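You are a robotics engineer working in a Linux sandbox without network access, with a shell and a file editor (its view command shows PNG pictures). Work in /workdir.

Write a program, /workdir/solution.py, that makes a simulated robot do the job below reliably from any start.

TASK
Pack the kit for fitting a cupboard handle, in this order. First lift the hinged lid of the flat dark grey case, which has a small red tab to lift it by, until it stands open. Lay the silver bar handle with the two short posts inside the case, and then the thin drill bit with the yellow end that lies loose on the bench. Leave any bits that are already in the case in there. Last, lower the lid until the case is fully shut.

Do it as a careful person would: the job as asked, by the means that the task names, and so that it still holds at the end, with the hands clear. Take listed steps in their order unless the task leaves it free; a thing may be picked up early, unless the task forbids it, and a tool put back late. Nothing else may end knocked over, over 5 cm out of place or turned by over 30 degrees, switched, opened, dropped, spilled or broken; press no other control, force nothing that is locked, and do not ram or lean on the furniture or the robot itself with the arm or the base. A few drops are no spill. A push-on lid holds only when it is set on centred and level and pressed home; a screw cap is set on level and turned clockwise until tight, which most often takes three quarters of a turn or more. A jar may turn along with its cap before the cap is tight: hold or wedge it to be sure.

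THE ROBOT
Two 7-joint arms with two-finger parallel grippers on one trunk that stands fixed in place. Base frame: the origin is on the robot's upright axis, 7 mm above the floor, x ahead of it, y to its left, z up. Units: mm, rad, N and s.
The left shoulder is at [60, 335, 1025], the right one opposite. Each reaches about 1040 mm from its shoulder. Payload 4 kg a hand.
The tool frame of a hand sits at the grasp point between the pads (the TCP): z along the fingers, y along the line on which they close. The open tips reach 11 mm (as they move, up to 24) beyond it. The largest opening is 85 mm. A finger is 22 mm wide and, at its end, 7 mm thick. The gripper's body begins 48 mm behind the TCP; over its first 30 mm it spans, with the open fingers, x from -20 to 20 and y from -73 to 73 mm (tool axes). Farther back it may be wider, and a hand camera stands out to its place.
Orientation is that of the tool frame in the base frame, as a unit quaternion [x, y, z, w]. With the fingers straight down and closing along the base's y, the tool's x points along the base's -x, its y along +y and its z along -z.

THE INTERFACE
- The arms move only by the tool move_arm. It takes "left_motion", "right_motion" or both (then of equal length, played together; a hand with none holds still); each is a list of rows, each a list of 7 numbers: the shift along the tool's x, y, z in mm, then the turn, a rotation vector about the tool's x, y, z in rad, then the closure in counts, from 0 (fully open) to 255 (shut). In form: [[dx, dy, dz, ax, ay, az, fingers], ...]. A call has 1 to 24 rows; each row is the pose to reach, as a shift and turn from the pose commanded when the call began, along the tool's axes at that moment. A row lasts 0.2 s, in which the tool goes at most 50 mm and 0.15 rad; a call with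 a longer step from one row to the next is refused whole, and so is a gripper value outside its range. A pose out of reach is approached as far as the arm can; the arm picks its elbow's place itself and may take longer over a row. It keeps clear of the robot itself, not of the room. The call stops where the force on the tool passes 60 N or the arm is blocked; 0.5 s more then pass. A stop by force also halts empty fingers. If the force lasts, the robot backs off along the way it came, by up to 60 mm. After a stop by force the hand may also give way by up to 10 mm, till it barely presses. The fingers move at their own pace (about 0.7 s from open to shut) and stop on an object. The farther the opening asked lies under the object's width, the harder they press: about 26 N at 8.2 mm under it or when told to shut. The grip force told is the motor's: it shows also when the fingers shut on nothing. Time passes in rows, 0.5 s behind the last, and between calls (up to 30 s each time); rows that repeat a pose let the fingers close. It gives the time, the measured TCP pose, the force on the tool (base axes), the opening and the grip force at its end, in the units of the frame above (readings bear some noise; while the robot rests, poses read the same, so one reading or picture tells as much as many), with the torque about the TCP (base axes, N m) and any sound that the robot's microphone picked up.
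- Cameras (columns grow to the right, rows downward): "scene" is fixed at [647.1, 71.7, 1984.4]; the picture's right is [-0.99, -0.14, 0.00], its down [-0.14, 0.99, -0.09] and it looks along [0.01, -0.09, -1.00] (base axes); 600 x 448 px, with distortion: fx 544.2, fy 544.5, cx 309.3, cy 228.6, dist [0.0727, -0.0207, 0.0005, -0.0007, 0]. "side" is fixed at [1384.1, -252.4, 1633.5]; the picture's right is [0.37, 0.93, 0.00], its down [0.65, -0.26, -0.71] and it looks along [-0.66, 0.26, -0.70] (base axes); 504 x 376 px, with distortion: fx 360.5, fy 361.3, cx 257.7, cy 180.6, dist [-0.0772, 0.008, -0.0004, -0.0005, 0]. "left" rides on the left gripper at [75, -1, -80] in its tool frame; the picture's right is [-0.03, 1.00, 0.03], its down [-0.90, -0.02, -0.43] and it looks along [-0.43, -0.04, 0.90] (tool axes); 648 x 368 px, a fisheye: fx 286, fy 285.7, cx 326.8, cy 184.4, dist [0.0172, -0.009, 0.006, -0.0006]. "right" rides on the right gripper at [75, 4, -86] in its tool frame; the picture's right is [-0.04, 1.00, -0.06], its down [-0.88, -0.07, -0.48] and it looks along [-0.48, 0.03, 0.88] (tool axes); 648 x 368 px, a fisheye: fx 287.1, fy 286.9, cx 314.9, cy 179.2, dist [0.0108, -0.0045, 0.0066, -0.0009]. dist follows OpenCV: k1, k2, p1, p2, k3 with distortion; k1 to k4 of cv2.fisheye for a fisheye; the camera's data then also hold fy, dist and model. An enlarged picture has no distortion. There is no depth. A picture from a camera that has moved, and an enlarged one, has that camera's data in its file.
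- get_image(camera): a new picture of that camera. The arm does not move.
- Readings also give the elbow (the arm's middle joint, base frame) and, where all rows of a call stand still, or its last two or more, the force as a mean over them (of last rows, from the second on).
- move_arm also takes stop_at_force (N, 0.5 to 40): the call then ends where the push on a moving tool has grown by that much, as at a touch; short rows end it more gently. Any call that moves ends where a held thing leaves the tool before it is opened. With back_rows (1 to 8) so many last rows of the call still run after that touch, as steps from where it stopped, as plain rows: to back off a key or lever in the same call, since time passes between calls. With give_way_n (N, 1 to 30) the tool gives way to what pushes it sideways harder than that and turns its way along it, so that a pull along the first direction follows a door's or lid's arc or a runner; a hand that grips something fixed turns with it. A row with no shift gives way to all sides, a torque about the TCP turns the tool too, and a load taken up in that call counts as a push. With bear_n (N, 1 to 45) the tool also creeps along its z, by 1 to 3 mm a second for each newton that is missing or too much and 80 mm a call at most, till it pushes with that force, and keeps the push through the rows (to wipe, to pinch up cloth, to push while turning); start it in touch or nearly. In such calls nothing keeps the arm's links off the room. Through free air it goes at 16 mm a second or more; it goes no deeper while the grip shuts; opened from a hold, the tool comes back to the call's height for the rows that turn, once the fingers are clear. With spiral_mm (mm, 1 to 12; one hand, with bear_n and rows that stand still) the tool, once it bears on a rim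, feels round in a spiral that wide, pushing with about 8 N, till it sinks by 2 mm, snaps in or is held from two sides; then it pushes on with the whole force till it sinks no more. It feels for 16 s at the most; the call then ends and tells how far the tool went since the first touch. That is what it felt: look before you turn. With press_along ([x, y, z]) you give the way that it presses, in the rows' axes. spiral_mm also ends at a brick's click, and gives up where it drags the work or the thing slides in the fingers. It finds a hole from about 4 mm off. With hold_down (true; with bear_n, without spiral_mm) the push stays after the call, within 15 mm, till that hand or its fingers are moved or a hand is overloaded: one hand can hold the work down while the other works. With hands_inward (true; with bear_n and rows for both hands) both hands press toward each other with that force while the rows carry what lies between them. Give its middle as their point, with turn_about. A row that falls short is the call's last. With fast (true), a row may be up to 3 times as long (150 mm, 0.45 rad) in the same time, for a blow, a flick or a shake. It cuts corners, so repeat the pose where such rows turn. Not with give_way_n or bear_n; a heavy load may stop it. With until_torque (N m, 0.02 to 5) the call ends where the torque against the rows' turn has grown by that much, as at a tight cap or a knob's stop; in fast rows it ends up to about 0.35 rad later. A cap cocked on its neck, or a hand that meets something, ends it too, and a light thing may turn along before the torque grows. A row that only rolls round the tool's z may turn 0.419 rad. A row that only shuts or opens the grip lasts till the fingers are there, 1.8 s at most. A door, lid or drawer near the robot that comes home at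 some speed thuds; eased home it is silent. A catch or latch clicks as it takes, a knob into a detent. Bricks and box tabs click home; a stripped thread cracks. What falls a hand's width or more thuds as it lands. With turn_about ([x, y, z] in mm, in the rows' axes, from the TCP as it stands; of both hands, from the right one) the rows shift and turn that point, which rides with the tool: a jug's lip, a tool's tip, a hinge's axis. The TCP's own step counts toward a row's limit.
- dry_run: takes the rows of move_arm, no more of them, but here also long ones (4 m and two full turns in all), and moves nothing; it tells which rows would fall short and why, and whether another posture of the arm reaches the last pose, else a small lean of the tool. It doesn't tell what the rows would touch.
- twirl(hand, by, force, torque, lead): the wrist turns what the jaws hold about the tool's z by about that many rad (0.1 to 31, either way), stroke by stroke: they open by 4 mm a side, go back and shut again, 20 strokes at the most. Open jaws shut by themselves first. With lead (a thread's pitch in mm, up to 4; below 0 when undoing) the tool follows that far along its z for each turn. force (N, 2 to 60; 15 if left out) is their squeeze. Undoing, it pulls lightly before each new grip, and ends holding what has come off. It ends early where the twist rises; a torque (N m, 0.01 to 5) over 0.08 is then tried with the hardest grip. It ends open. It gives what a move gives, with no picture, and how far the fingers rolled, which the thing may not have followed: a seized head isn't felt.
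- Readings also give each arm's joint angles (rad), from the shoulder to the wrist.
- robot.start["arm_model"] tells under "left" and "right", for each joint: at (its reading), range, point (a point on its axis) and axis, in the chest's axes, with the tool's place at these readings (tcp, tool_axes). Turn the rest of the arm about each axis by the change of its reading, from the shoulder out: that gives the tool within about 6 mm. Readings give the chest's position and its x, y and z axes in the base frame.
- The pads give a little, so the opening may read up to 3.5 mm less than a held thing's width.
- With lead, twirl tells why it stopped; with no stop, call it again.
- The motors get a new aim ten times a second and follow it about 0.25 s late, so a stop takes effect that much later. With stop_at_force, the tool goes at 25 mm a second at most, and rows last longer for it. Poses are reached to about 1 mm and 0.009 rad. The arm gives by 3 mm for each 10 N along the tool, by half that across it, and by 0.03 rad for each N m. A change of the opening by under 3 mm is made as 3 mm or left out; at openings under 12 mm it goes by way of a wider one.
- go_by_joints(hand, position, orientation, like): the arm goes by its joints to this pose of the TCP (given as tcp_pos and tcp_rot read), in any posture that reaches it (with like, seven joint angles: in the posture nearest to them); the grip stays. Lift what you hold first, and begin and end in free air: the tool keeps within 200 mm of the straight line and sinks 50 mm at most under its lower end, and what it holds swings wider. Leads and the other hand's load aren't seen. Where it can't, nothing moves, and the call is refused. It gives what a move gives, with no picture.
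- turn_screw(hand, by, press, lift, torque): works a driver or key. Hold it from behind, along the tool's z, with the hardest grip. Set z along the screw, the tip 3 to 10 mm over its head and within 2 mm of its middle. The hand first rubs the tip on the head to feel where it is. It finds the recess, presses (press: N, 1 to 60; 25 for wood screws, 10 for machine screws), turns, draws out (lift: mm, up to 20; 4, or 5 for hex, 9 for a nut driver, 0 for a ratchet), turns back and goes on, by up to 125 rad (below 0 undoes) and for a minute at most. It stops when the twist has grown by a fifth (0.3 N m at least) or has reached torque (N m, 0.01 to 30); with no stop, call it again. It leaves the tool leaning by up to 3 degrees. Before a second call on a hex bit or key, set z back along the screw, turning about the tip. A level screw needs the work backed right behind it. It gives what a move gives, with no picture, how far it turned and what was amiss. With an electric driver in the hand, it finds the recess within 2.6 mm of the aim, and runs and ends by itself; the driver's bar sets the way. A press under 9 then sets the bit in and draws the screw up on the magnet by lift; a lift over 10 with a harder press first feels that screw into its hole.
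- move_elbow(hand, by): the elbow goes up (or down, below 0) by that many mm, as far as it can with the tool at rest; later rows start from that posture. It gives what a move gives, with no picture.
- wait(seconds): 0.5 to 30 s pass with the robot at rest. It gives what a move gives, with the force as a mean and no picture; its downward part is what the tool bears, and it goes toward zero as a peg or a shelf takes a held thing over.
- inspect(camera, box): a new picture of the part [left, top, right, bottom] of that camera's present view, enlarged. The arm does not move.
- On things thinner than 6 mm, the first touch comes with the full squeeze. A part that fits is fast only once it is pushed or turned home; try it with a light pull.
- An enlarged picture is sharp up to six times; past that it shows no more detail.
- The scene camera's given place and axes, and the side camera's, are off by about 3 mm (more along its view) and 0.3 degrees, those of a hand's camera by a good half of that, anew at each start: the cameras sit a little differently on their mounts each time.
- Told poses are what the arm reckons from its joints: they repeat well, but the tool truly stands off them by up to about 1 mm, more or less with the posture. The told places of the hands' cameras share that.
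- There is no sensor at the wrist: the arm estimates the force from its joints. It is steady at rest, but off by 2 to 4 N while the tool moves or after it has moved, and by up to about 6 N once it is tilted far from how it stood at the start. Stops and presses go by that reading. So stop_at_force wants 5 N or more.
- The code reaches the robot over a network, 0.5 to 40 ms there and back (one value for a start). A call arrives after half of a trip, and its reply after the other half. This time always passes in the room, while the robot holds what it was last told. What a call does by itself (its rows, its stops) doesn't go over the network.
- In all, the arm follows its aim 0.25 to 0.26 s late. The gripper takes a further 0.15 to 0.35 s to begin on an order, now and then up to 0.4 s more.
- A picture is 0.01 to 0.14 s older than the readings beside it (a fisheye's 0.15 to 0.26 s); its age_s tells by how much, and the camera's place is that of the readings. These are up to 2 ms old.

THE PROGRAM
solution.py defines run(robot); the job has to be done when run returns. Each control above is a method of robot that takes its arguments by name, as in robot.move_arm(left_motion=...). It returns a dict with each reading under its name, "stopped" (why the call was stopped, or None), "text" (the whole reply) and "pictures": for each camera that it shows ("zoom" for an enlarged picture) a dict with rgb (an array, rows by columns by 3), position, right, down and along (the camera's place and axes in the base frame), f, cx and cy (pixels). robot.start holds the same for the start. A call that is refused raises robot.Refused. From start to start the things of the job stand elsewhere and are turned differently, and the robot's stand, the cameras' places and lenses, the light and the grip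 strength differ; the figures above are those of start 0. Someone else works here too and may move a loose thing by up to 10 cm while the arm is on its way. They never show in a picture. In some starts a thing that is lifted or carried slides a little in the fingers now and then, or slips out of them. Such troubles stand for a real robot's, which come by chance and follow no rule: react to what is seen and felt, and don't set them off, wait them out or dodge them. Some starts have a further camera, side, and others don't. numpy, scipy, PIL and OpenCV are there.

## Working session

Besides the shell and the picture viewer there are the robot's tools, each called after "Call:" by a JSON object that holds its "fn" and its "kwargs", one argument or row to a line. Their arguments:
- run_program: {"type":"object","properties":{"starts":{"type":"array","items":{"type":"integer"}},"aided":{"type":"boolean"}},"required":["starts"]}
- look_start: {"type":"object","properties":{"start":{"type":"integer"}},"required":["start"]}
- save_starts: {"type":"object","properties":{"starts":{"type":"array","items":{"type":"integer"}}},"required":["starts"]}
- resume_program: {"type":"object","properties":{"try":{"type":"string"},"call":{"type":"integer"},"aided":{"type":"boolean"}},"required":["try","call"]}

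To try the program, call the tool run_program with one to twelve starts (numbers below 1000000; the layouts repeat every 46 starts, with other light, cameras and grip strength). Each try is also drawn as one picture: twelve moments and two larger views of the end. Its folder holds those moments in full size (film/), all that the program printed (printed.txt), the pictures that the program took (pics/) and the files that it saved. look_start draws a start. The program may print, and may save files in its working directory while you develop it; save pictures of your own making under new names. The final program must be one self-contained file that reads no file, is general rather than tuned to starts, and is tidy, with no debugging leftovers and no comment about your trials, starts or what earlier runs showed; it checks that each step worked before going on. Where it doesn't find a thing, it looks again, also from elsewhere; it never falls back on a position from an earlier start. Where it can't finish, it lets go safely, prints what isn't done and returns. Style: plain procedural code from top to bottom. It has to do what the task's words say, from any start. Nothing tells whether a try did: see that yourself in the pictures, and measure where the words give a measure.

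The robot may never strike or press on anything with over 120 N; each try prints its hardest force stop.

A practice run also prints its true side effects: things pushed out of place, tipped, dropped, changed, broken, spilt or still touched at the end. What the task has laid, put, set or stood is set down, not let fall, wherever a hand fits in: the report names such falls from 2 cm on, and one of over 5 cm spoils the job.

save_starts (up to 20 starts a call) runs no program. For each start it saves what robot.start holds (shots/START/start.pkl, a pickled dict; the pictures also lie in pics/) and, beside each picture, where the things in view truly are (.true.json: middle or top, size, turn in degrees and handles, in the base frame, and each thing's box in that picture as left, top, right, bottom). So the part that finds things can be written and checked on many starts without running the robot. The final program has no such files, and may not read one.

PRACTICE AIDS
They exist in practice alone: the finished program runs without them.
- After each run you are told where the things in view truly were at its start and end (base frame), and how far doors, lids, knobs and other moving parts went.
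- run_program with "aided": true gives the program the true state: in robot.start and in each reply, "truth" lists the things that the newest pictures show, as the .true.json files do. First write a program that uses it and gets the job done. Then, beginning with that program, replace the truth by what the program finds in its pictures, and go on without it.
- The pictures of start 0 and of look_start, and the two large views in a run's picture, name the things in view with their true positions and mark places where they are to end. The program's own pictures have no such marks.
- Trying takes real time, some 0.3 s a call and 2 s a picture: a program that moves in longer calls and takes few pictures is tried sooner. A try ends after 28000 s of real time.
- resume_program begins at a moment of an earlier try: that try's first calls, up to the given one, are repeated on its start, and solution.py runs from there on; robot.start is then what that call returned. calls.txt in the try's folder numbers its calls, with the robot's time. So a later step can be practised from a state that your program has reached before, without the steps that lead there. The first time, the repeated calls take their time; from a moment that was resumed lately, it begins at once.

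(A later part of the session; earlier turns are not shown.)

View /workdir/runs/065_start1075/film.png

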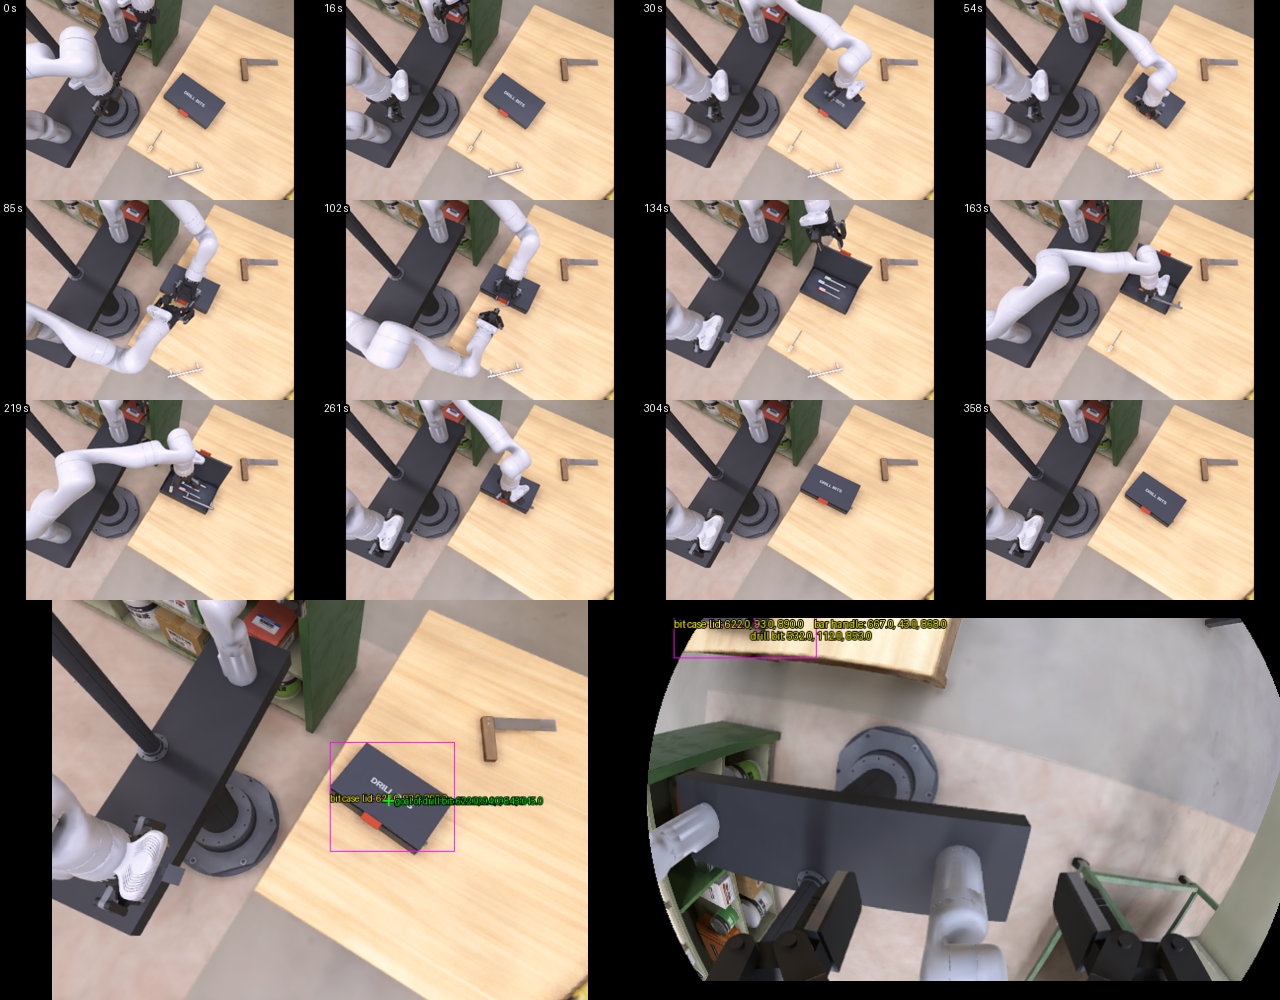

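```bash
cd /workdir; ls src dev; wc -l src/*.py; cat src/h_job.py
```

```text
dev:
aid.py
base.py
br.py
build.sh
cf.sh
ct.py
d_things_old.py
e1.py
e2.py
e3.py
e4.py
e5.py
e6.py
e7.py
e8.py
e9.py
ed.py
final.py
hv.py
lag.py
lag2.py
le.sh
lg.sh
lib.py
ll.sh
m0.png
m1.png
mk.sh
mont.py
mp.py
new.pkl
new41.pkl
pd.py
peek.py
pj.py
pw.py
q0.py
q1.py
rs.py
s2.sh
sl.py
sm.py
sp.py
stop.py
summ.py
sy.py
t.py
t2.py
t_new.txt
t_old.txt
tail.py
tb.pkl
tb.py
tc.py
tm.pkl
tm.py
tm2.py
tm3.py
tso.py
tv.py
v0.py
v1.py
vw.py
ways.py
x1.py
x2.py
x3.py
x4.py
x5.py
x6.py
x7.py
x8.py
x9.py
xx.py

src:
a_head.py
b_see.py
c_map.py
d_things.py
e_arm.py
f_plan.py
g_move.py
h_job.py
   71 src/a_head.py
  116 src/b_see.py
   60 src/c_map.py
  169 src/d_things.py
  109 src/e_arm.py
  401 src/f_plan.py
  153 src/g_move.py
  638 src/h_job.py
 1717 total


# ---------------------------------------------------------------- looking for things

def best_match(found):
    return max(found, key=lambda entry: entry[0], default=(0.0, None))


def bearing_of(hand, point):
    return np.arctan2(point[1] - SHOULDER[hand][1], point[0] - SHOULDER[hand][0])


def widen_sector(job, hand, point):
    """Note that the room is free for this arm as far outward as this point."""
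    job["sector"][hand] = max(job["sector"].get(hand, -np.pi), OUTWARD[hand] * bearing_of(hand, point))


def note_places(job):
    """Bring up to date what follows from the places of the things."""
    job["to kit"] = kit_distance(job, map_points(0))
    for hand in HANDS:
        for pose in (job["case"], *job["kit"].values()):
            widen_sector(job, hand, pose)


def look_for_case(job):
    """Look where the case stands and how far its lid is open, with one camera after the other."""
    heights, yaws, lids = np.arange(700, 1001, 50), np.radians(np.arange(0, 360, 5)), [0]
    if "case" in job:
        heights, yaws = job["case"][2:3], job["case"][3] + np.radians(np.arange(-75, 76, 5))
        lids = [0] if job["latched"] else [0, 90, 99]
    for hand in HANDS:
        park(job, hand)
    for camera in (*job["fixed cameras"], *HANDS):
        picture = photo(job, camera)
        found = [entry for lid in np.radians(lids) for entry in search_case(picture, heights, yaws, lid)]
        if found:
            _, job["case"], job["lid"] = best_match(found)
            return True
    return False


def check_case(job, hand):
    """Measure the shut case with this hand's camera; False if it isn't about where it was taken to be."""
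    picture, before = photo(job, hand), job["case"]
    case = fit_case([picture], before, 0.0, (8, 4, 1.5))
    log('match', case_match(picture, case))
    in_view = (case_match(picture, case) > [0.1, 0.4]).all()
    if in_view:
        job["case"] = case
    else:
        look_for_case(job)
    note_places(job)
    return in_view and pose_distance(case, before) < 25


def see_lid(job, picture):
    """Measure the raised lid's angle in this picture, or else from afar; False unless it is seen standing."""
    angle = measure_lid(picture, job["case"])
    log('lid seen', round(np.degrees(angle)), case_match(picture, job["case"], angle)[1])
    if case_match(picture, job["case"], angle)[1] < 0.6:
        return look_for_case(job) and job["lid"] > 0
    job["lid"] = angle
    return True


def sighting(job, picture, name, near, radius):
    """The best match and pose of a thing on the bench near a point; its last pose is favoured."""
    found = [(match + 0.15 * (name in job["kit"] and pose_distance(pose, job["kit"][name]) < 25), pose)
             for match, pose in match_thing(job, [picture], name, near, radius)
             if lies_outside(job["case"], name, pose)]
    log('see', name, [(round(float(m), 2), p * [1, 1, 1, 57.3]) for m, p in sorted(found, key=lambda f: -f[0])[:2]])
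    return best_match(found)


def note_thing(job, name, match, pose):
    if match > LEAST_MATCH:
        job["kit"][name] = pose
        note_places(job)
    return match > LEAST_MATCH


def see_thing(job, hand, name):
    """Look for a thing round its last place with this hand's camera: as the hand stands, or else from farther off."""
    last, tool = job["kit"][name], tool_now(job, hand)
    if note_thing(job, name, *sighting(job, photo(job, hand), name, last, 130)):
        return True
    plan = plan_view(job, last[:3], 140, last[3], [hand])
    return (plan and reach_out(job, hand, plan["tool"], 85)
            and note_thing(job, name, *sighting(job, photo(job, hand), name, last, 130))
            and reach_out(job, hand, tool, 85))


def look_for_thing(job, name):
    """Look over the bench with the fixed cameras, and closer at whatever looks like the thing."""
    for hand in HANDS:
        park(job, hand)
    for camera in job["fixed cameras"]:
        picture, found = photo(job, camera), []
        for _, guess in match_thing(job, [picture], name, job["case"], 700):
            if len(found) < 5 and best_match(found)[0] < 0.72 and lies_outside(job["case"], name, guess):
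                found.append(sighting(job, close_up(job, camera, guess[:3], 130), name, guess, 40))
        if note_thing(job, name, *best_match(found)):
            return True
    return False


def clear_view(job, point):
    """An enlarged picture from above, with the arms out of the way."""
    for hand in HANDS:
        park(job, hand)
    return close_up(job, "scene", point, 200)


def search_bench(job, name):
    """Look for a thing with a hand's camera, from place to place."""
    for point in job["case"][:3] + combinations([0, -200, 200], [0, -250, 250, -500, 500], [0]):
        plan = read_map(job["to edge"], point) > 0 and plan_view(job, point, 220, np.pi / 2)
        if plan and reach_out(job, plan["hand"], plan["tool"], 85):
            if note_thing(job, name, *sighting(job, photo(job, plan["hand"]), name, point, 250)):
                return True
    return False


def survey(job):
    """Find the case, the free part of the bench and the two things to pack."""
    hand_views = [job["reading"]["pictures"][hand] for hand in HANDS]
    for hand in HANDS:
        job["rest"][hand] = bearing_of(hand, reading(job, hand, "tcp_pos"))
        widen_sector(job, hand, reading(job, hand, "tcp_pos"))
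        draw_elbow_in(job, hand)
    if not look_for_case(job):
        return False
    pictures = [photo(job, camera) for camera in job["fixed cameras"]] + hand_views
    job["case"] = fit_case(pictures, job["case"], 0.0, (10, 5, 2.5), free_height=True)
    top, bare = bare_bench(pictures, job["case"])
    bench = map_points(job["case"][2])[top]
    for hand in HANDS:
        widen_sector(job, hand, bench[np.linalg.norm(bench - SHOULDER[hand], axis=1).argmin()])
    job["to edge"] = ndimage.distance_transform_edt(ndimage.binary_dilation(top, iterations=5)) * CELL
    job["to clutter"] = ndimage.distance_transform_edt(~top | bare) * CELL
    note_places(job)
    if not all(look_for_thing(job, name) or search_bench(job, name) for name in KIT):
        return False
    job["to clutter"] = ndimage.distance_transform_edt(~top | bare | (job["to kit"] < 30)) * CELL
    for hand in HANDS:
        job["rest"][hand] = np.median([0, job["rest"][hand], OUTWARD[hand] * job["sector"][hand]])
    return True


def look_into_case(job):
    """Look down into the open case and note where it stands and what it holds; False if it isn't found open."""
    for _ in range(3):
        plan = plan_view(job, job["case"][:3], 170, job["case"][3] + np.pi / 2)
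        if plan and reach_out(job, plan["hand"], plan["tool"], 85):
            picture = photo(job, plan["hand"])
            case = fit_case([picture], job["case"], LID_OPEN, (10, 5, 1.5))
            log('match', case_match(picture, case, LID_OPEN))
            if case_match(picture, case, LID_OPEN)[0] > 0.45:
                job["case"], job["contents"] = case, case_contents(picture, case)
                return True
        if not (look_for_case(job) and job["lid"]):
            break
    return False


def feel_height(job):
    """Touch the lid, which tells the height of the bench."""
    for _ in range(3):
        plan = plan_press(job, to_base(job["case"], [[0, 0, CASE_TOP]]))
        if not plan:
            return False
        hand, tool = plan["hand"], plan["tools"][0]
        if not reach_out(job, hand, drawn_back(tool, STANDOFF), 0):
            continue
        over = touch_down(job, hand, tool, 20, 20)
        move(job, hand, [drawn_back(tool, STANDOFF)])
        if over is not None:
            for pose in (job["case"], *job["kit"].values()):
                pose[2] += over
            return True
        grip(job, hand, 85)
        check_case(job, hand)
    return False


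# ---------------------------------------------------------------- moving the case

def let_go(job, hand, back=STANDOFF):
    grip(job, hand, min(reading(job, hand, "opening") + 18, 85))
    move(job, hand, [drawn_back(tool_now(job, hand), back)], step=15)


def pinch_tab(job, hand, tool, outward, clearance):
    """Put the fingers down beside the tab, draw them up against the lid's edge and shut them."""
    grip(job, hand, 62)
    beside, against = (shifted(tool, by * outward) for by in (clearance, -3))
    move(job, hand, [drawn_back(beside, 28)])
    arrived = move(job, hand, [drawn_back(beside, -3), drawn_back(against, -3), tool], step=4, stop_at_force=12)
    if arrived and abs(grip(job, hand, 0) - TAB_WIDTH) < 7:
        return True
    grip(job, hand, 62)
    let_go(job, hand)
    return False


def take_shut_tab(job, hand, pinch):
    """Take the tab of the shut case, which gives way a little and so comes to stand square to the fingers."""
    if not (reach_out(job, hand, drawn_back(tool_at(job["case"], pinch), STANDOFF), 85) and check_case(job, hand)):
        return False
    job.setdefault("home", job["case"].copy())
    front = apply(spin(2, job["case"][3]), [1, 0, 0])
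    job["case"][:3] -= 2 * front
    return pinch_tab(job, hand, tool_at(job["case"], pinch), front, 7)


def slide_case(job, plan):
    """Slide the shut case over the bench by its tab."""
    hand, way = plan["hand"], plan["way"]
    if not take_shut_tab(job, hand, plan["pinch"]):
        return False
    error = job["case"] - way[0]
    way = way + np.outer(np.linspace(1, 0, len(way)), np.r_[error[:3], wrap(error[3])])
    way[:, 2] = job["case"][2]
    arrived = move(job, hand, tool_at(way, plan["pinch"]), step=12)
    held = tool_now(job, hand) @ np.linalg.inv(plan["pinch"])
    job["case"] = np.r_[held[:2, 3], way[0, 2], np.arctan2(held[1, 0], held[0, 0])]
    let_go(job, hand)
    return arrived


def draw_along(job, plan, above=12):
    """Feel for a thing with the shut fingertips from this far above it, and draw it over the bench."""
    hand, tools = plan["hand"], plan["tools"]
    if not reach_out(job, hand, drawn_back(tools[0], STANDOFF), 0):
        return False
    over = touch_down(job, hand, tools[0], above, 14)
    if over is not None:
        move(job, hand, [tool_now(job, hand), *shifted(tools[1:], over * UP)], step=8, bear_n=12)
    tool = tool_now(job, hand)
    move(job, hand, [shifted(tool, 20 * UP), drawn_back(tool, STANDOFF + 10)], step=15)
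    grip(job, hand, 85)
    return over is not None


def bring_case_near(job):
    """Slide the case to where both hands can work on it, unless they can as it stands; gives the plan for the lid."""
    for _ in range(6):
        plan = plan_work_place(job)
        if plan:
            job["stops"].append(job["case"].copy())
            lifting = ("way" not in plan or slide_case(job, plan)) and plan_lid(job, job["case"])
            if lifting:
                return lifting
            continue
        plan = plan_draw(job, "case")
        if not plan:
            return None
        job.setdefault("home", job["case"].copy())
        if draw_along(job, plan):
            job["case"] = plan["goal"]
        check_case(job, plan["hand"])
    return None


def case_is_home(job):
    off = job["case"] - job["home"]
    return np.linalg.norm(off[:2]) < 18 and abs(wrap(off[3])) < np.radians(15)


def put_case_back(job):
    """Return the shut case to where it stood: by its tab as far as that reaches, then with the fingertips."""
    if job["lid"]:
        return case_is_home(job)
    for _ in range(6):
        hand = next(iter(job["out"]), None)
        if hand:
            grip(job, hand, 85)
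            check_case(job, hand)
        if case_is_home(job):
            return True
        case, home = job["case"], job["home"]
        goals = [goal for goal in (home, *job["stops"]) if pose_distance(goal, home) < pose_distance(case, home) - 20]
        plan = next(filter(None, (plan_way(job, case, goal) for goal in goals)), None)
        if plan:
            slide_case(job, plan)
            continue
        ahead = unit(home[:3] - case[:3])
        plan = cheapest([plan_press(job, np.linspace(case[:3], home[:3] + 8 * ahead, 12) + by * ahead + CASE_TOP * UP)
                         for by in (15, 25)])
        if not plan:
            return False
        if draw_along(job, plan):
            job["case"] = np.r_[home[:3], case[3]]
    return False


# ---------------------------------------------------------------- the lid

def release_catch(job, hand):
    """Lift the pinched tab while the other hand's fingertips hold the front wall down by friction.

    The aims keep near to the springy hands, which would otherwise jump and tip the case as the catch gives.
    """
    helper = OTHER[hand]
    front = apply(spin(2, job["case"][3]), [1, 0, 0])
    rest = {h: (reading(job, h, "tcp_pos"), reading(job, h, "force")) for h in HANDS}
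    aims = {h: np.zeros(3) for h in HANDS}
    least_push = np.clip(0.7 * reading(job, hand, "finger_force"), 15, 18)
    released = False
    for step in range(40):
        moved = {h: reading(job, h, "tcp_pos") - rest[h][0] for h in HANDS}
        lift = (rest[hand][1] - reading(job, hand, "force"))[2]
        push = (reading(job, helper, "force") - rest[helper][1]) @ front
        log('lift %.1f push %.1f' % (lift, push), moved[hand], moved[helper], reading(job, helper, "force") - rest[helper][1], 'lead', *[round(np.linalg.norm(aims[h] - moved[h])) for h in (hand, helper)])
        released = moved[hand][2] > 13 and lift < 6 and push > 10
        if released or moved[hand][2] > 26 or lift > 45 or (aims[hand] - moved[hand])[2] > 14 + lift / 2:
            break
        pull = np.clip(0.5 * (np.clip(9 + lift, least_push, 45) - push), -2, 5)
        shifts = {hand: 0.9 * pull * front + (2.5 if push > 11 else 0) * UP,
                  helper: np.clip(-0.8 * (moved[helper] + 5 * front), -6, 6) - 0.4 * pull * front}
        for h in HANDS:
            lead = aims[h] + shifts[h] - moved[h]
            shifts[h] -= lead - lead / max(np.linalg.norm(lead) / max(step, 22), 1)
        if not nudge(job, shifts):
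            return False
        aims = {h: aims[h] + shifts[h] for h in HANDS}
    job["latched"] = not released
    nudge(job, {hand: 18 * released * UP - aims[hand], helper: -aims[helper]}, 6)
    return released


def lid_arc(job, angles):
    plan = job["lifting"]
    return tool_at(job["case"], swung(plan["pinch"], angles, plan["last pitch"]))


def unlatch_lid(job):
    """Undo the catch with the other hand's help, once the tab is pinched."""
    plan = job["lifting"]
    hand, helper = plan["hand"], OTHER[plan["hand"]]
    near, far = (tool_at(job["case"], shifted(plan["brace"], [by, 0, 0])) for by in (5, 50))
    nudge(job, {hand: 5 * UP})
    released = False
    if reach_out(job, helper, shifted(far, 40 * UP), 0, alone=False):
        braced = move(job, helper, [far], step=15) and move(job, helper, [near], step=5, stop_at_force=12)
        released = braced and release_catch(job, hand)
        move(job, helper, [far, shifted(far, 40 * UP)], step=12)
    park(job, helper)
    return released


def swing_lid(job, first, last, pull=0):
    """Lead the pinched tab from one angle to another and let it go; False if it left the fingers on the way.

    A pull (mm) away from the hinge keeps the steep lid from shoving the light case along.
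    """
    hand = job["lifting"]["hand"]
    angles = np.linspace(first, last, int(abs(last - first) / 0.03) + 2)[1:]
    outward = apply(spin(2, job["case"][3]) @ spin(1, -angles), [1, 0, 0])
    tools = shifted(lid_arc(job, angles), pull * np.minimum(2 * angles, 1)[:, None] * outward)
    arrived = grip(job, hand, TAB_WIDTH - 5) > TAB_WIDTH - 4 and move(job, hand, tools)
    let_go(job, hand, 45)
    job["lid"] = LID_OPEN
    if not arrived:
        call(job, "wait", seconds=20)
    return arrived


def take_standing_tab(job, overreach):
    """Take the tab of the standing lid, with the fingers aimed this far (mm) past where they would meet its edge."""
    plan, tool = job["lifting"], lid_arc(job, job["lid"])
    if not reach_out(job, plan["hand"], drawn_back(tool, 45), 62):
        return False
    outward = apply(spin(2, job["case"][3]) @ spin(1, plan["last pitch"]), [1, 0, 0])
    return pinch_tab(job, plan["hand"], shifted(tool, -overreach * outward), outward, 14)


def raise_lid(job):
    """Swing the unlatched lid up until it leans back and stands by itself."""
    swing_lid(job, np.radians(6), LID_OPEN, pull=6)
    for least, overreach in zip(np.radians([94, 92, 88]), (4, 6, 8)):
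        picture = photo(job, job["lifting"]["hand"])
        if not see_lid(job, picture):
            return False
        if job["lid"] > least and look_into_case(job) and see_lid(job, picture) and job["lid"] > least:
            return True
        if job["lid"] and take_standing_tab(job, overreach):
            swing_lid(job, job["lid"], LID_OPEN)
    return see_lid(job, photo(job, job["lifting"]["hand"])) and look_into_case(job)


def open_lid(job):
    """Open the lid; where the catch holds twice, go on from a place at which the arm can lift harder."""
    for _ in range(4):
        plan = job["lifting"] = bring_case_near(job)
        if not plan:
            return False
        for _ in range(2):
            ajar = not (job["latched"] or press_lid(job, forces=()))
            if not take_shut_tab(job, plan["hand"], shifted(plan["pinch"], 7 * ajar * UP)):
                break
            if ajar or unlatch_lid(job):
                if raise_lid(job) or job["lid"] and look_into_case(job):
                    return True
                break
            let_go(job, plan["hand"])
        else:
            job["catch force"] *= 1.4
        if job["lid"]:
            return False
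    return False


def lower_lid(job):
    """Lead the standing lid down by its tab until it rests on its catch."""
    hand = job["lifting"]["hand"]
    for overreach in (4, 6, 8, 2):
        reach_out(job, hand, drawn_back(lid_arc(job, job["lid"]), 45), 62)
        if not see_lid(job, photo(job, hand)) and not job["lid"]:
            return True
        if not take_standing_tab(job, overreach):
            look_into_case(job)
        elif swing_lid(job, job["lid"], np.radians(2.5)):
            job["lid"] = 0.0
        if not job["lid"]:
            return True
    return False


def press_lid(job, forces=(20, 32, 45)):
    """Feel the lowered lid as near its front edge as the arms reach, and press with these forces until it is flush."""
    plans = (plan_press(job, to_base(job["case"], [[x, 0, CASE_TOP]])) for x in (CASE_FRONT - 18, 30, 0))
    plan = next(filter(None, plans), None)
    if not plan:
        return False
    hand, tool = plan["hand"], plan["tools"][0]
    if not reach_out(job, hand, drawn_back(tool, STANDOFF), 0):
        return False
    over = touch_down(job, hand, tool, 20, 14)
    for force in forces:
        if over is None or over < (3.5 if job["latched"] else 1.5):
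            break
        move(job, hand, [tool_now(job, hand)] * 6, bear_n=force)
        log('pressed', over, tool_now(job, hand)[2, 3] - tool[2, 3])
        move(job, hand, [shifted(tool, 30 * UP)], step=10)
        over = touch_down(job, hand, tool, 14, 14)
    log('flush', over)
    move(job, hand, [shifted(tool, 20 * UP), drawn_back(tool, STANDOFF + 20)], step=15)
    return over is not None and over < 3.5


def shut_lid(job):
    for _ in range(2):
        if (not job["lid"] or lower_lid(job)) and press_lid(job):
            return True
        if not look_for_case(job):
            break
    return False


# ---------------------------------------------------------------- packing

def take_thing(job, name, hand, tool):
    """Come down astride a thing and shut the fingers; False unless they then hold something of its width."""
    width = THINGS[name]["width"]
    grip(job, hand, width + 24)
    touch_down(job, hand, tool, 40, -1)
    return tool_distance(tool_now(job, hand), tool) < 9 and width - 5 < grip(job, hand, 0) < width + 8


def carry(job, name, plan):
    """Take a thing and set it down at the end of its way, or else where that is stopped; True if it came down there."""
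    hand, width = plan["hand"], THINGS[name]["width"]
    tool, way = tool_at(job["kit"][name], plan["grasp"]), tool_at(plan["way"], plan["grasp"])
    taken = take_thing(job, name, hand, tool)
    if not taken:
        job["failed grips"].append(drawn_back(tool, -tip_reach(0))[:3, 3])
    arrived = taken and move(job, hand, [shifted(tool, CARRY_HEIGHT * UP)], step=12) and move(job, hand, way[1:])
    if taken and reading(job, hand, "opening") > width - 5:
        lower_load(job, hand)
    sunk = way[-1, 2, 3] - tool_now(job, hand)[2, 3]
    log('laid', CARRY_HEIGHT - CASE_FLOOR - sunk, reading(job, hand, "force"))
    laid = arrived and sunk > CARRY_HEIGHT - CASE_RIM + 8
    grip(job, hand, max(reading(job, hand, "opening"), width) + 8)
    left_at = tool_now(job, hand) @ np.linalg.inv(plan["grasp"])
    job["kit"][name] = np.r_[left_at[:2, 3], job["case"][2], np.arctan2(left_at[1, 0], left_at[0, 0])]
    move(job, hand, [drawn_back(tool_now(job, hand), STANDOFF)], step=12)
    grip(job, hand, 85)
    return laid


def right_fallen(job, name, view_before, aside):
    """Bring a fallen thing to lie flat and free; False if it is seen to stay otherwise.

    It is lifted aside from the rim and drawn out where it is hemmed in; the handle is rolled if only its bar shows.
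    """
    case, body, earlier, tried = job["case"], THINGS[name]["body"], [view_before], np.inf
    camera_error = (case - fit_case(earlier, case, LID_OPEN, (8, 4, 1.5))) * [1, 1, 0, 0]
    leans = [0, 16, -16, 0]
    for _ in range(9):
        last = job["kit"][name]
        pictures = [clear_view(job, last[:3]), *earlier]
        whole_match = max(best_match(match_thing(job, views, name, last, 120))[0] for views in (pictures, pictures[:1]))
        body_match, pose = best_match(match_thing(job, pictures, name, last, 120, body))
        log('see fallen %.2f %.2f' % (whole_match, body_match), pose * [1, 1, 1, 57.3], camera_error)
        if body_match < LEAST_MATCH - 0.1:
            return True
        pose = job["kit"][name] = pose + camera_error
        raised = grip_point(job, name)[2]
        hemmed_in = off_case(case, to_base(pose, footprint(body))).min() < 38 or free_grip(job, name)[1] < 4
        log('grip point', grip_point(job, name), free_grip(job, name), hemmed_in)
        if raised and np.linalg.norm(pose[:2] - tried) > 5:
            tried = pose[:2].copy()
            ray = view_before["position"] - pose[:3]
            pose[:2] += raised * ray[:2] / ray[2]
            plan = plan_transfer(job, name, aside)
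            if plan and reach_out(job, plan["hand"], drawn_back(tool_at(pose, plan["grasp"]), STANDOFF), 85):
                earlier = [] if carry(job, name, plan) else earlier
        elif hemmed_in and lies_outside(case, body, pose):
            plan = plan_draw(job, name)
            if not plan:
                break
            if draw_along(job, plan, 45):
                job["kit"][name] = plan["goal"]
        else:
            plan = leans and body_match > whole_match + 0.15 and plan_topple(job, pose, leans.pop())
            if not plan:
                return True
            draw_along(job, plan)
    return False


def find_again(job, name, view_before):
    """Look for a thing that doesn't show as expected: elsewhere on the bench, rolled over, or hidden from afar."""
    return (look_for_thing(job, name)
            or right_fallen(job, name, view_before, job["kit"][name]) and look_for_thing(job, name)
            or search_bench(job, name))


def pack(job, name):
    """Bring a thing into the case, drawing it nearer first if need be."""
    held_before = ndimage.grey_dilation(job["contents"], 5)
    view_before = clear_view(job, job["case"][:3])
    job["failed grips"].clear()
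    confirmed = False
    for _ in range(12):
        expected = job["kit"][name]
        transfer = plan_transfer(job, name)
        plan = transfer or plan_draw(job, name)
        ready = False
        if plan:
            first = tool_at(expected, plan["grasp"]) if transfer else plan["tools"][0]
            ready = reach_out(job, plan["hand"], drawn_back(first, STANDOFF), 85)
        if not (ready and (see_thing(job, plan["hand"], name) or confirmed)):
            if confirmed or not find_again(job, name, view_before):
                return False
            confirmed = pose_distance(job["kit"][name], expected) < 25
            continue
        confirmed = False
        if pose_distance(job["kit"][name], expected) > 25:
            continue
        if not transfer:
            plan["tools"] = shifted(plan["tools"], (job["kit"][name] - expected)[:3])
            if draw_along(job, plan):
                job["kit"][name] = plan["goal"]
            continue
        laid = carry(job, name, plan)
        if not ((laid or right_fallen(job, name, view_before, expected)) and look_into_case(job)):
            return False
        shows = (job["contents"] - held_before > 0.5).sum() * FINE_CELL**2 > THINGS[name]["least area"]
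        log('shows', (job["contents"] - held_before > 0.5).sum() * FINE_CELL**2)
        if not (laid and shows) and look_for_thing(job, name):
            continue
        if laid or shows:
            del job["kit"][name]
            note_places(job)
            return True
        if not search_bench(job, name):
            break
    return False


# ---------------------------------------------------------------- the job

def take_steps(job):
    """Take the steps in their order and give what isn't done; a second round may stand the case at a handier place."""
    if not (survey(job) and feel_height(job)):
        return ["nothing is packed, since the case, the handle or the bit wasn't found within reach"]
    for _ in range(2):
        if not open_lid(job):
            break
        packed = all(pack(job, name) for name in list(job["kit"]))
        if not shut_lid(job) or packed:
            break
    undone = [f"the {name} isn't in the case" for name in job["kit"]]
    if "home" in job and not put_case_back(job):
        undone.append("the case isn't back at its place")
    if job["lid"] or not press_lid(job):
        undone.append("the lid isn't fully shut")
    return undone


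def clear_hands(job):
    """Set down whatever a hand may still hold, and fold both arms away."""
    for hand in HANDS:
        if reading(job, hand, "opening") > job["opening"][hand] + 3:
            lower_load(job, hand)
            let_go(job, hand)
        park(job, hand)


def run(robot):
    pictures = robot.start["pictures"]
    job = {
        "robot": robot,
        "reading": dict(robot.start),
        "fixed cameras": {camera: pictures[camera] for camera in ("scene", "side") if camera in pictures},
        "opening": dict.fromkeys(HANDS, 85),  # what each gripper was last asked for
        "out": set(HANDS),                    # the arms that aren't folded away
        "rest": {},                           # the bearing of each arm when folded away
        "sector": {},                         # how far outward each arm may swing
        "kit": {},                            # the poses of the things that are still to be packed
        "failed grips": [],                   # where the fingers didn't get hold of the thing being packed
        "stops": [],                          # the poses from which the case was slid on
        "lid": 0.0,                           # the lid's angle
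        "latched": True,
        "catch force": 22.0,                  # the lift that the arm at the tab should have to spare
    }
    try:
        undone = take_steps(job)
    except (robot.Refused, ValueError) as error:
        undone = [f"the kit isn't packed and shut, since the work broke off ({error})"]
    if undone:
        print(f"Not done: {'; '.join(undone)}.")
    else:
        print("The handle and the bit are in the case, and the lid is shut.")
    clear_hands(job)
```

```bash
cd /workdir; cat src/d_things.py; cat dev/build.sh; cat dev/x3.py; cat dev/rs.py; cat dev/s2.sh
```

```text
# ---------------------------------------------------------------- the things to pack
# The handle's own x runs along its bar, with the posts toward +y; the bit's runs from its head along its shank.

KIT = ("handle", "bit")
BAR, POSTS = [([-85, -6], [0, 6]), ([0, -6], [85, 6])], [([-71, 6], [-61, 32]), ([61, 6], [71, 32])]
THINGS = {
    "handle": {"width": 12.0, "grip range": 45.0, "least area": 600, "body": "bar", "boxes": BAR + POSTS},
    "bar": {"width": 12.0, "boxes": BAR},
    "bit": {"width": 16.0, "grip range": 0.0, "least area": 120, "body": "bit",
            "boxes": [([-17, -8], [17, 8]), ([17, -2.5], [60, 2.5]), ([60, -2.5], [103, 2.5])]},
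}
FINE_CELL = 2.0
LEAST_MATCH = 0.6


def off_parts(name, points):
    """For each box of a thing, how far points of the thing's own frame lie outside it, seen from above."""
    return np.array([box_distance(points[..., :2], low, high) for low, high in THINGS[name]["boxes"]])


def footprint(name):
    """Points that cover a thing, whether it is a little smaller or larger than drawn."""
    points = combinations(np.arange(-110, 111, 5), np.arange(-35, 36, 7), [0])
    return points[np.min([off_parts(name, points / size) for size in (0.9, 1, 1.1)], (0, 1)) < 0.5]


def kit_distance(job, points, but=None):
    """How far points keep from the things that are still to be packed."""
    distances = [off_parts(name, to_own(pose, points)).min(0) for name, pose in job["kit"].items() if name != but]
    return np.min([np.full(points.shape[:-1], 1000.0), *distances], 0).clip(0)


def to_others(job, name, points):
    """How far points keep from all that lies on the bench, except for this thing and the case."""
    return np.minimum(read_map(job["to clutter"], points), kit_distance(job, points, but=name))


def free_grip(job, name):
    """The place along a thing that keeps the fingers from other things and from failed grips; and their room there."""
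    pose, thing = job["kit"][name], THINGS[name]
    places = np.outer(np.linspace(-1, 1, 7), [thing["grip range"], 0, 0])
    beside = thing["width"] / 2 + np.array([3, 11, 19])
    jaws = to_base(pose, places[:, None] + combinations([-12, -4, 4, 12], np.r_[-beside, beside], [0]))
    to_failed = [np.linalg.norm((to_base(pose, places) - spot)[:, :2], axis=1) - 15 for spot in job["failed grips"]]
    room = np.min([to_others(job, name, jaws).min(1), *to_failed], 0)
    best = np.argmax(np.minimum(room, 15) - 0.1 * abs(places[:, 0]))
    return places[best, 0], room[best]


def grip_point(job, name):
    """Where a thing is taken, in its own frame: off its middle and higher up if it may lean on a wall of the case."""
    case, pose = job["case"], job["kit"][name]
    along = np.unique(footprint(name)[:, 0])
    on_rim = along[abs(off_case(case, to_base(pose, np.outer(along, [1, 0, 0]))) + 4) < 11]
    if not len(on_rim):
        return np.array([free_grip(job, name)[0], 0, 0])
    rim = min(on_rim, key=abs)
    foot = along[0] if rim > 0 else along[-1]
    x = np.clip(rim, -THINGS[name]["grip range"], THINGS[name]["grip range"])
    jaws = off_case(case, to_base(pose, combinations([x - 13, x + 13], [-24, 24], [0])))
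    over_wall = jaws.min() < 0 < jaws.max() or on_rim[0] < 0 < on_rim[-1]
    return np.array([x, 0, CASE_RIM * (1 if over_wall else (x - foot) / (rim - foot))])


def standing_out(pictures, frame, half_size):
    """Fine maps round a pose in the first picture: how much each cell stands out, how yellow and how light it is.

    To stand out, a cell has to differ from its wider surroundings and from any further, earlier pictures.
    """
    x, y = (np.arange(-half, half + 1, FINE_CELL / 2) for half in half_size)
    points = to_base(frame, combinations(x, y, [0])).reshape(len(x), -1, 3)
    view, *earlier = (cv2.GaussianBlur(top_view(picture, points), (0, 0), 0.7)[::2, ::2].copy() for picture in pictures)
    near, *backdrops = (np.log(layer + np.float32(25)) for layer in (view, cv2.medianBlur(view, 25), *earlier))
    red, green, blue = np.moveaxis(near - backdrops, -1, 0)
    difference = np.linalg.norm([green / 0.3, (red - green) / 0.14, (red - blue) / 0.3], axis=0).min(0)
    yellow = np.minimum((green - 0.7 * red - 0.3 * blue)[0], (near[..., 0] - near[..., 2]) / 2)
    return np.tanh(ndimage.grey_closing(difference, 2)**2), yellow, (near - sum(backdrops[1:]))[..., 0]


def thing_pattern(name):
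    """Points on and round a thing, with weights for each part and end: on it, beside it, one flank less the other."""
    points = combinations(np.arange(-126, 127, FINE_CELL), np.arange(-24, 49, FINE_CELL), [0])
    away = off_parts(name, points)
    weights = []
    for (low, high), off in zip(THINGS[name]["boxes"], away):
        across = np.subtract(high, low).argmin()
        flanks = (off == away.min(0)) & (off > 3) & (off < 12)
        side = np.sign(points[:, across] - (low[across] + high[across]) / 2)
        weights.append([off < 0, flanks, flanks & (side > 0), flanks & (side < 0)])
    for end in (-1, 1):
        on_axis = (abs(points[:, 1]) < 3) & (end * points[:, 0] > 0)
        beyond = on_axis & (away.min(0) > 3) & (away.min(0) < 20)
        weights.append([on_axis & (away.min(0) < 0), beyond, beyond, beyond])
    used = np.any(weights, (0, 1))
    inside, outside, left, right = (np.array(weights)[..., used] / np.sum(weights, -1, keepdims=True)).swapaxes(0, 1)
    return points[used], inside, outside, left - right


def likely_places(shows, name):
    """Maps of how well a thing's pattern fits at each cell, and of the yaw at which it does."""
    points, inside, outside, _ = thing_pattern(name)
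    best, best_yaw = np.zeros((2,) + shows.shape)
    for yaw in np.radians(np.arange(0, 360, 4)):
        kernel = np.zeros((145, 145), np.float32)
        for size in (0.93, 1, 1.07):
            cells = np.rint(apply(spin(2, yaw), points * size) / FINE_CELL).astype(int) + 72
            np.add.at(kernel, (cells[:, 0], cells[:, 1]), (inside - 1.5 * outside).mean(0))
        score = cv2.filter2D(shows, -1, cv2.GaussianBlur(kernel, (0, 0), 0.6))
        best, best_yaw = np.maximum(score, best), np.where(score > best, yaw, best_yaw)
    return best, best_yaw


def fit_thing(layers, name, pose):
    """Slide and stretch a thing's pattern over the fine maps to where it fits best; gives the match and the pose."""
    points, inside, outside, sides = thing_pattern(name)
    random = np.random.default_rng(0)
    guess = np.r_[pose, 1]
    for spread in (4, 3, 2, 1, 0.5, 0):
        changes = random.normal(size=(150, 5)) * spread * [1.5, 0.5, 0, 0.008, 0.015]
        tries = guess + np.column_stack([apply(spin(2, pose[3]), changes[:, :3]), changes[:, 3:]])
        tries[:, 4] = tries[:, 4].clip(0.88, 1.15)
        spots = np.moveaxis(to_base(tries[:, None], points * tries[:, None, 4:])[..., :2], -1, 0) / FINE_CELL
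        contrast = ndimage.map_coordinates(layers[0], spots, order=1) @ (inside - outside).T
        guess = tries[np.argsort(-contrast.sum(1))[:4]].mean(0)
    yellow, light = (ndimage.map_coordinates(layer, spots[:, 0], order=1) for layer in layers[1:])
    contrast = contrast[0] - np.maximum(abs(sides @ light) - 0.25, 0)
    match = (contrast.mean() + contrast.min()) / 2
    if name == "bit":
        match -= 3 * max(0.1 - np.percentile(yellow[off_parts(name, points)[0] < 6], 95), 0)
    return match, guess[:4]


def match_thing(job, pictures, name, near, radius, shape=None):
    """The likeliest poses of a thing, or of this part of it, within a radius of a point, each with its match.

    Once the thing has been found, the places of the other things count against a match.
    """
    shape, half = shape or name, FINE_CELL * (radius // FINE_CELL) + 130
    corner = np.r_[near[:3] - [half, half, 0], 0]
    layers = standing_out(pictures, np.r_[near[:3] + THINGS[shape]["width"] / 2 * UP, 0], (half, half))
    score, yaws = likely_places(layers[0], shape)
    peaks = score == ndimage.maximum_filter(score, 9)
    poses = np.column_stack([np.argwhere(peaks) * FINE_CELL, 0 * yaws[peaks], yaws[peaks]])[np.argsort(-score[peaks])]
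    wanted = (np.linalg.norm(poses[:, :2] - half, axis=1) < radius) & (read_map(job["to edge"], poses + corner) > 0)
    found = []
    for guess in poses[wanted][:4 + radius // 60]:
        match, pose = fit_thing(layers, shape, guess)
        on_others = to_others(job, name, to_base(pose + corner, footprint(shape))) <= CELL
        found.append((match - 0.3 * on_others.mean() * (name in job["kit"]), pose + corner))
    return sorted(found, key=lambda entry: -entry[0])


def case_contents(picture, case):
    """A fine map of the case's floor, from 0 where it is bare to 1 where something lies."""
    shows = standing_out([picture], case + [0, 0, CASE_FLOOR + 8, 0], CASE_INSIDE)[0]
    x, y = np.indices(shows.shape) * FINE_CELL - CASE_INSIDE[:, None, None]
    cells = np.dstack([x, y, np.full(shows.shape, CASE_FLOOR + 8)])
    ray = to_own(case, picture["position"]) - cells
    for height in (CASE_FLOOR, CASE_RIM):
        crossing = cells + ray * (height - cells[..., 2:]) / ray[..., 2:]
        shows = shows * (abs(crossing[..., :2]) < CASE_INSIDE - 6).all(-1)
    return ndimage.gaussian_filter(ndimage.grey_closing(shows, 5), 0.7)


def lies_outside(case, name, pose):
    return np.percentile(off_case(case, to_base(pose, footprint(name))), 25) > 0

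#!/bin/bash
cd /workdir; cat src/[a-y]_*.py "$@" > solution.py; python3 -c "import ast;ast.parse(open('solution.py').read())"; wc -l solution.py
# emulated slips where the carries pass these distances from the case
_move = move
def move(job, hand, tools, step=25.0, **o):
    if len(tools) == 24 and not o and _D.get('slip') and job['opening'][hand] == 0 and job['lid'] and off_case(job['case'], tools[-1, :3, 3]) < 0:
        want = _D['slip'].pop(0)
        tips = tools[:, :3, 3] + 24 * tools[:, :3, 2]
        fine = np.linspace(0, 23, 231); off = np.interp(fine, np.arange(24), off_case(job['case'], tips))
        t = fine[np.argmax(off < want)]; k = int(t)
        _move(job, hand, [*tools[:k + 1], shifted(tools[k], (t - k) * (tools[k + 1] - tools[k])[:3, 3])], step)
        grip(job, hand, 30); _move(job, hand, [shifted(tool_now(job, hand), 15 * UP)]); grip(job, hand, 0); log('NOTE emulated', want)
        return False
    return _move(job, hand, tools, step, **o)
def run(robot):
    job = _resume(robot); _D['slip'] = WANT
    ok = pack(job, NAME)
    print(ok, ok or shut_lid(job) and open_lid(job) and pack(job, NAME))
# rs.py run state tail : builds a solution that resumes from a saved state
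import sys,pickle,zlib,base64,os
d=open('/workdir/runs/%s/state_%s.pkl'%(sys.argv[1],sys.argv[2]),'rb').read()
open('/tmp/state.py','w').write('''
import zlib, base64
def _resume(robot):
    _init(robot); s = _pk.loads(zlib.decompress(base64.b64decode(%r))); _D['old'] = s['old'] or []; _D['step'] = %r; _D['maps'] = 1
    job = {k: (v.astype(float) if k.startswith('to ') else v) for k, v in s['job'].items()}; job['robot'] = robot; job.setdefault('latched', not job['lid']); job['reading'] = dict(robot.start); job.setdefault('failed grips', [])
    call(job, 'wait', seconds=0.5)
    job['fixed cameras'] = {c: robot.get_image(camera=c)['pictures'][c] for c in job['fixed cameras']}
    return job
'''%(base64.b64encode(zlib.compress(d)),sys.argv[2]))
os.system('/workdir/dev/build.sh dev/tail.py /tmp/state.py dev/'+sys.argv[3]); print('call',pickle.loads(d)['calls'])
cd /workdir; python3 dev/sm.py runs/$1_* | sed -E 's/The handle and the bit.*/OK/; s/lid([0-9]*)\/None\((0\.[89]|1\.0)\)/L\1/g; s/\|(OPE|BAC) slideT//g; s/\|(HAN|BIT) scene/|/g; s/ fl-?[01]\.?[0-9]*//g' | cut -c1-300
```

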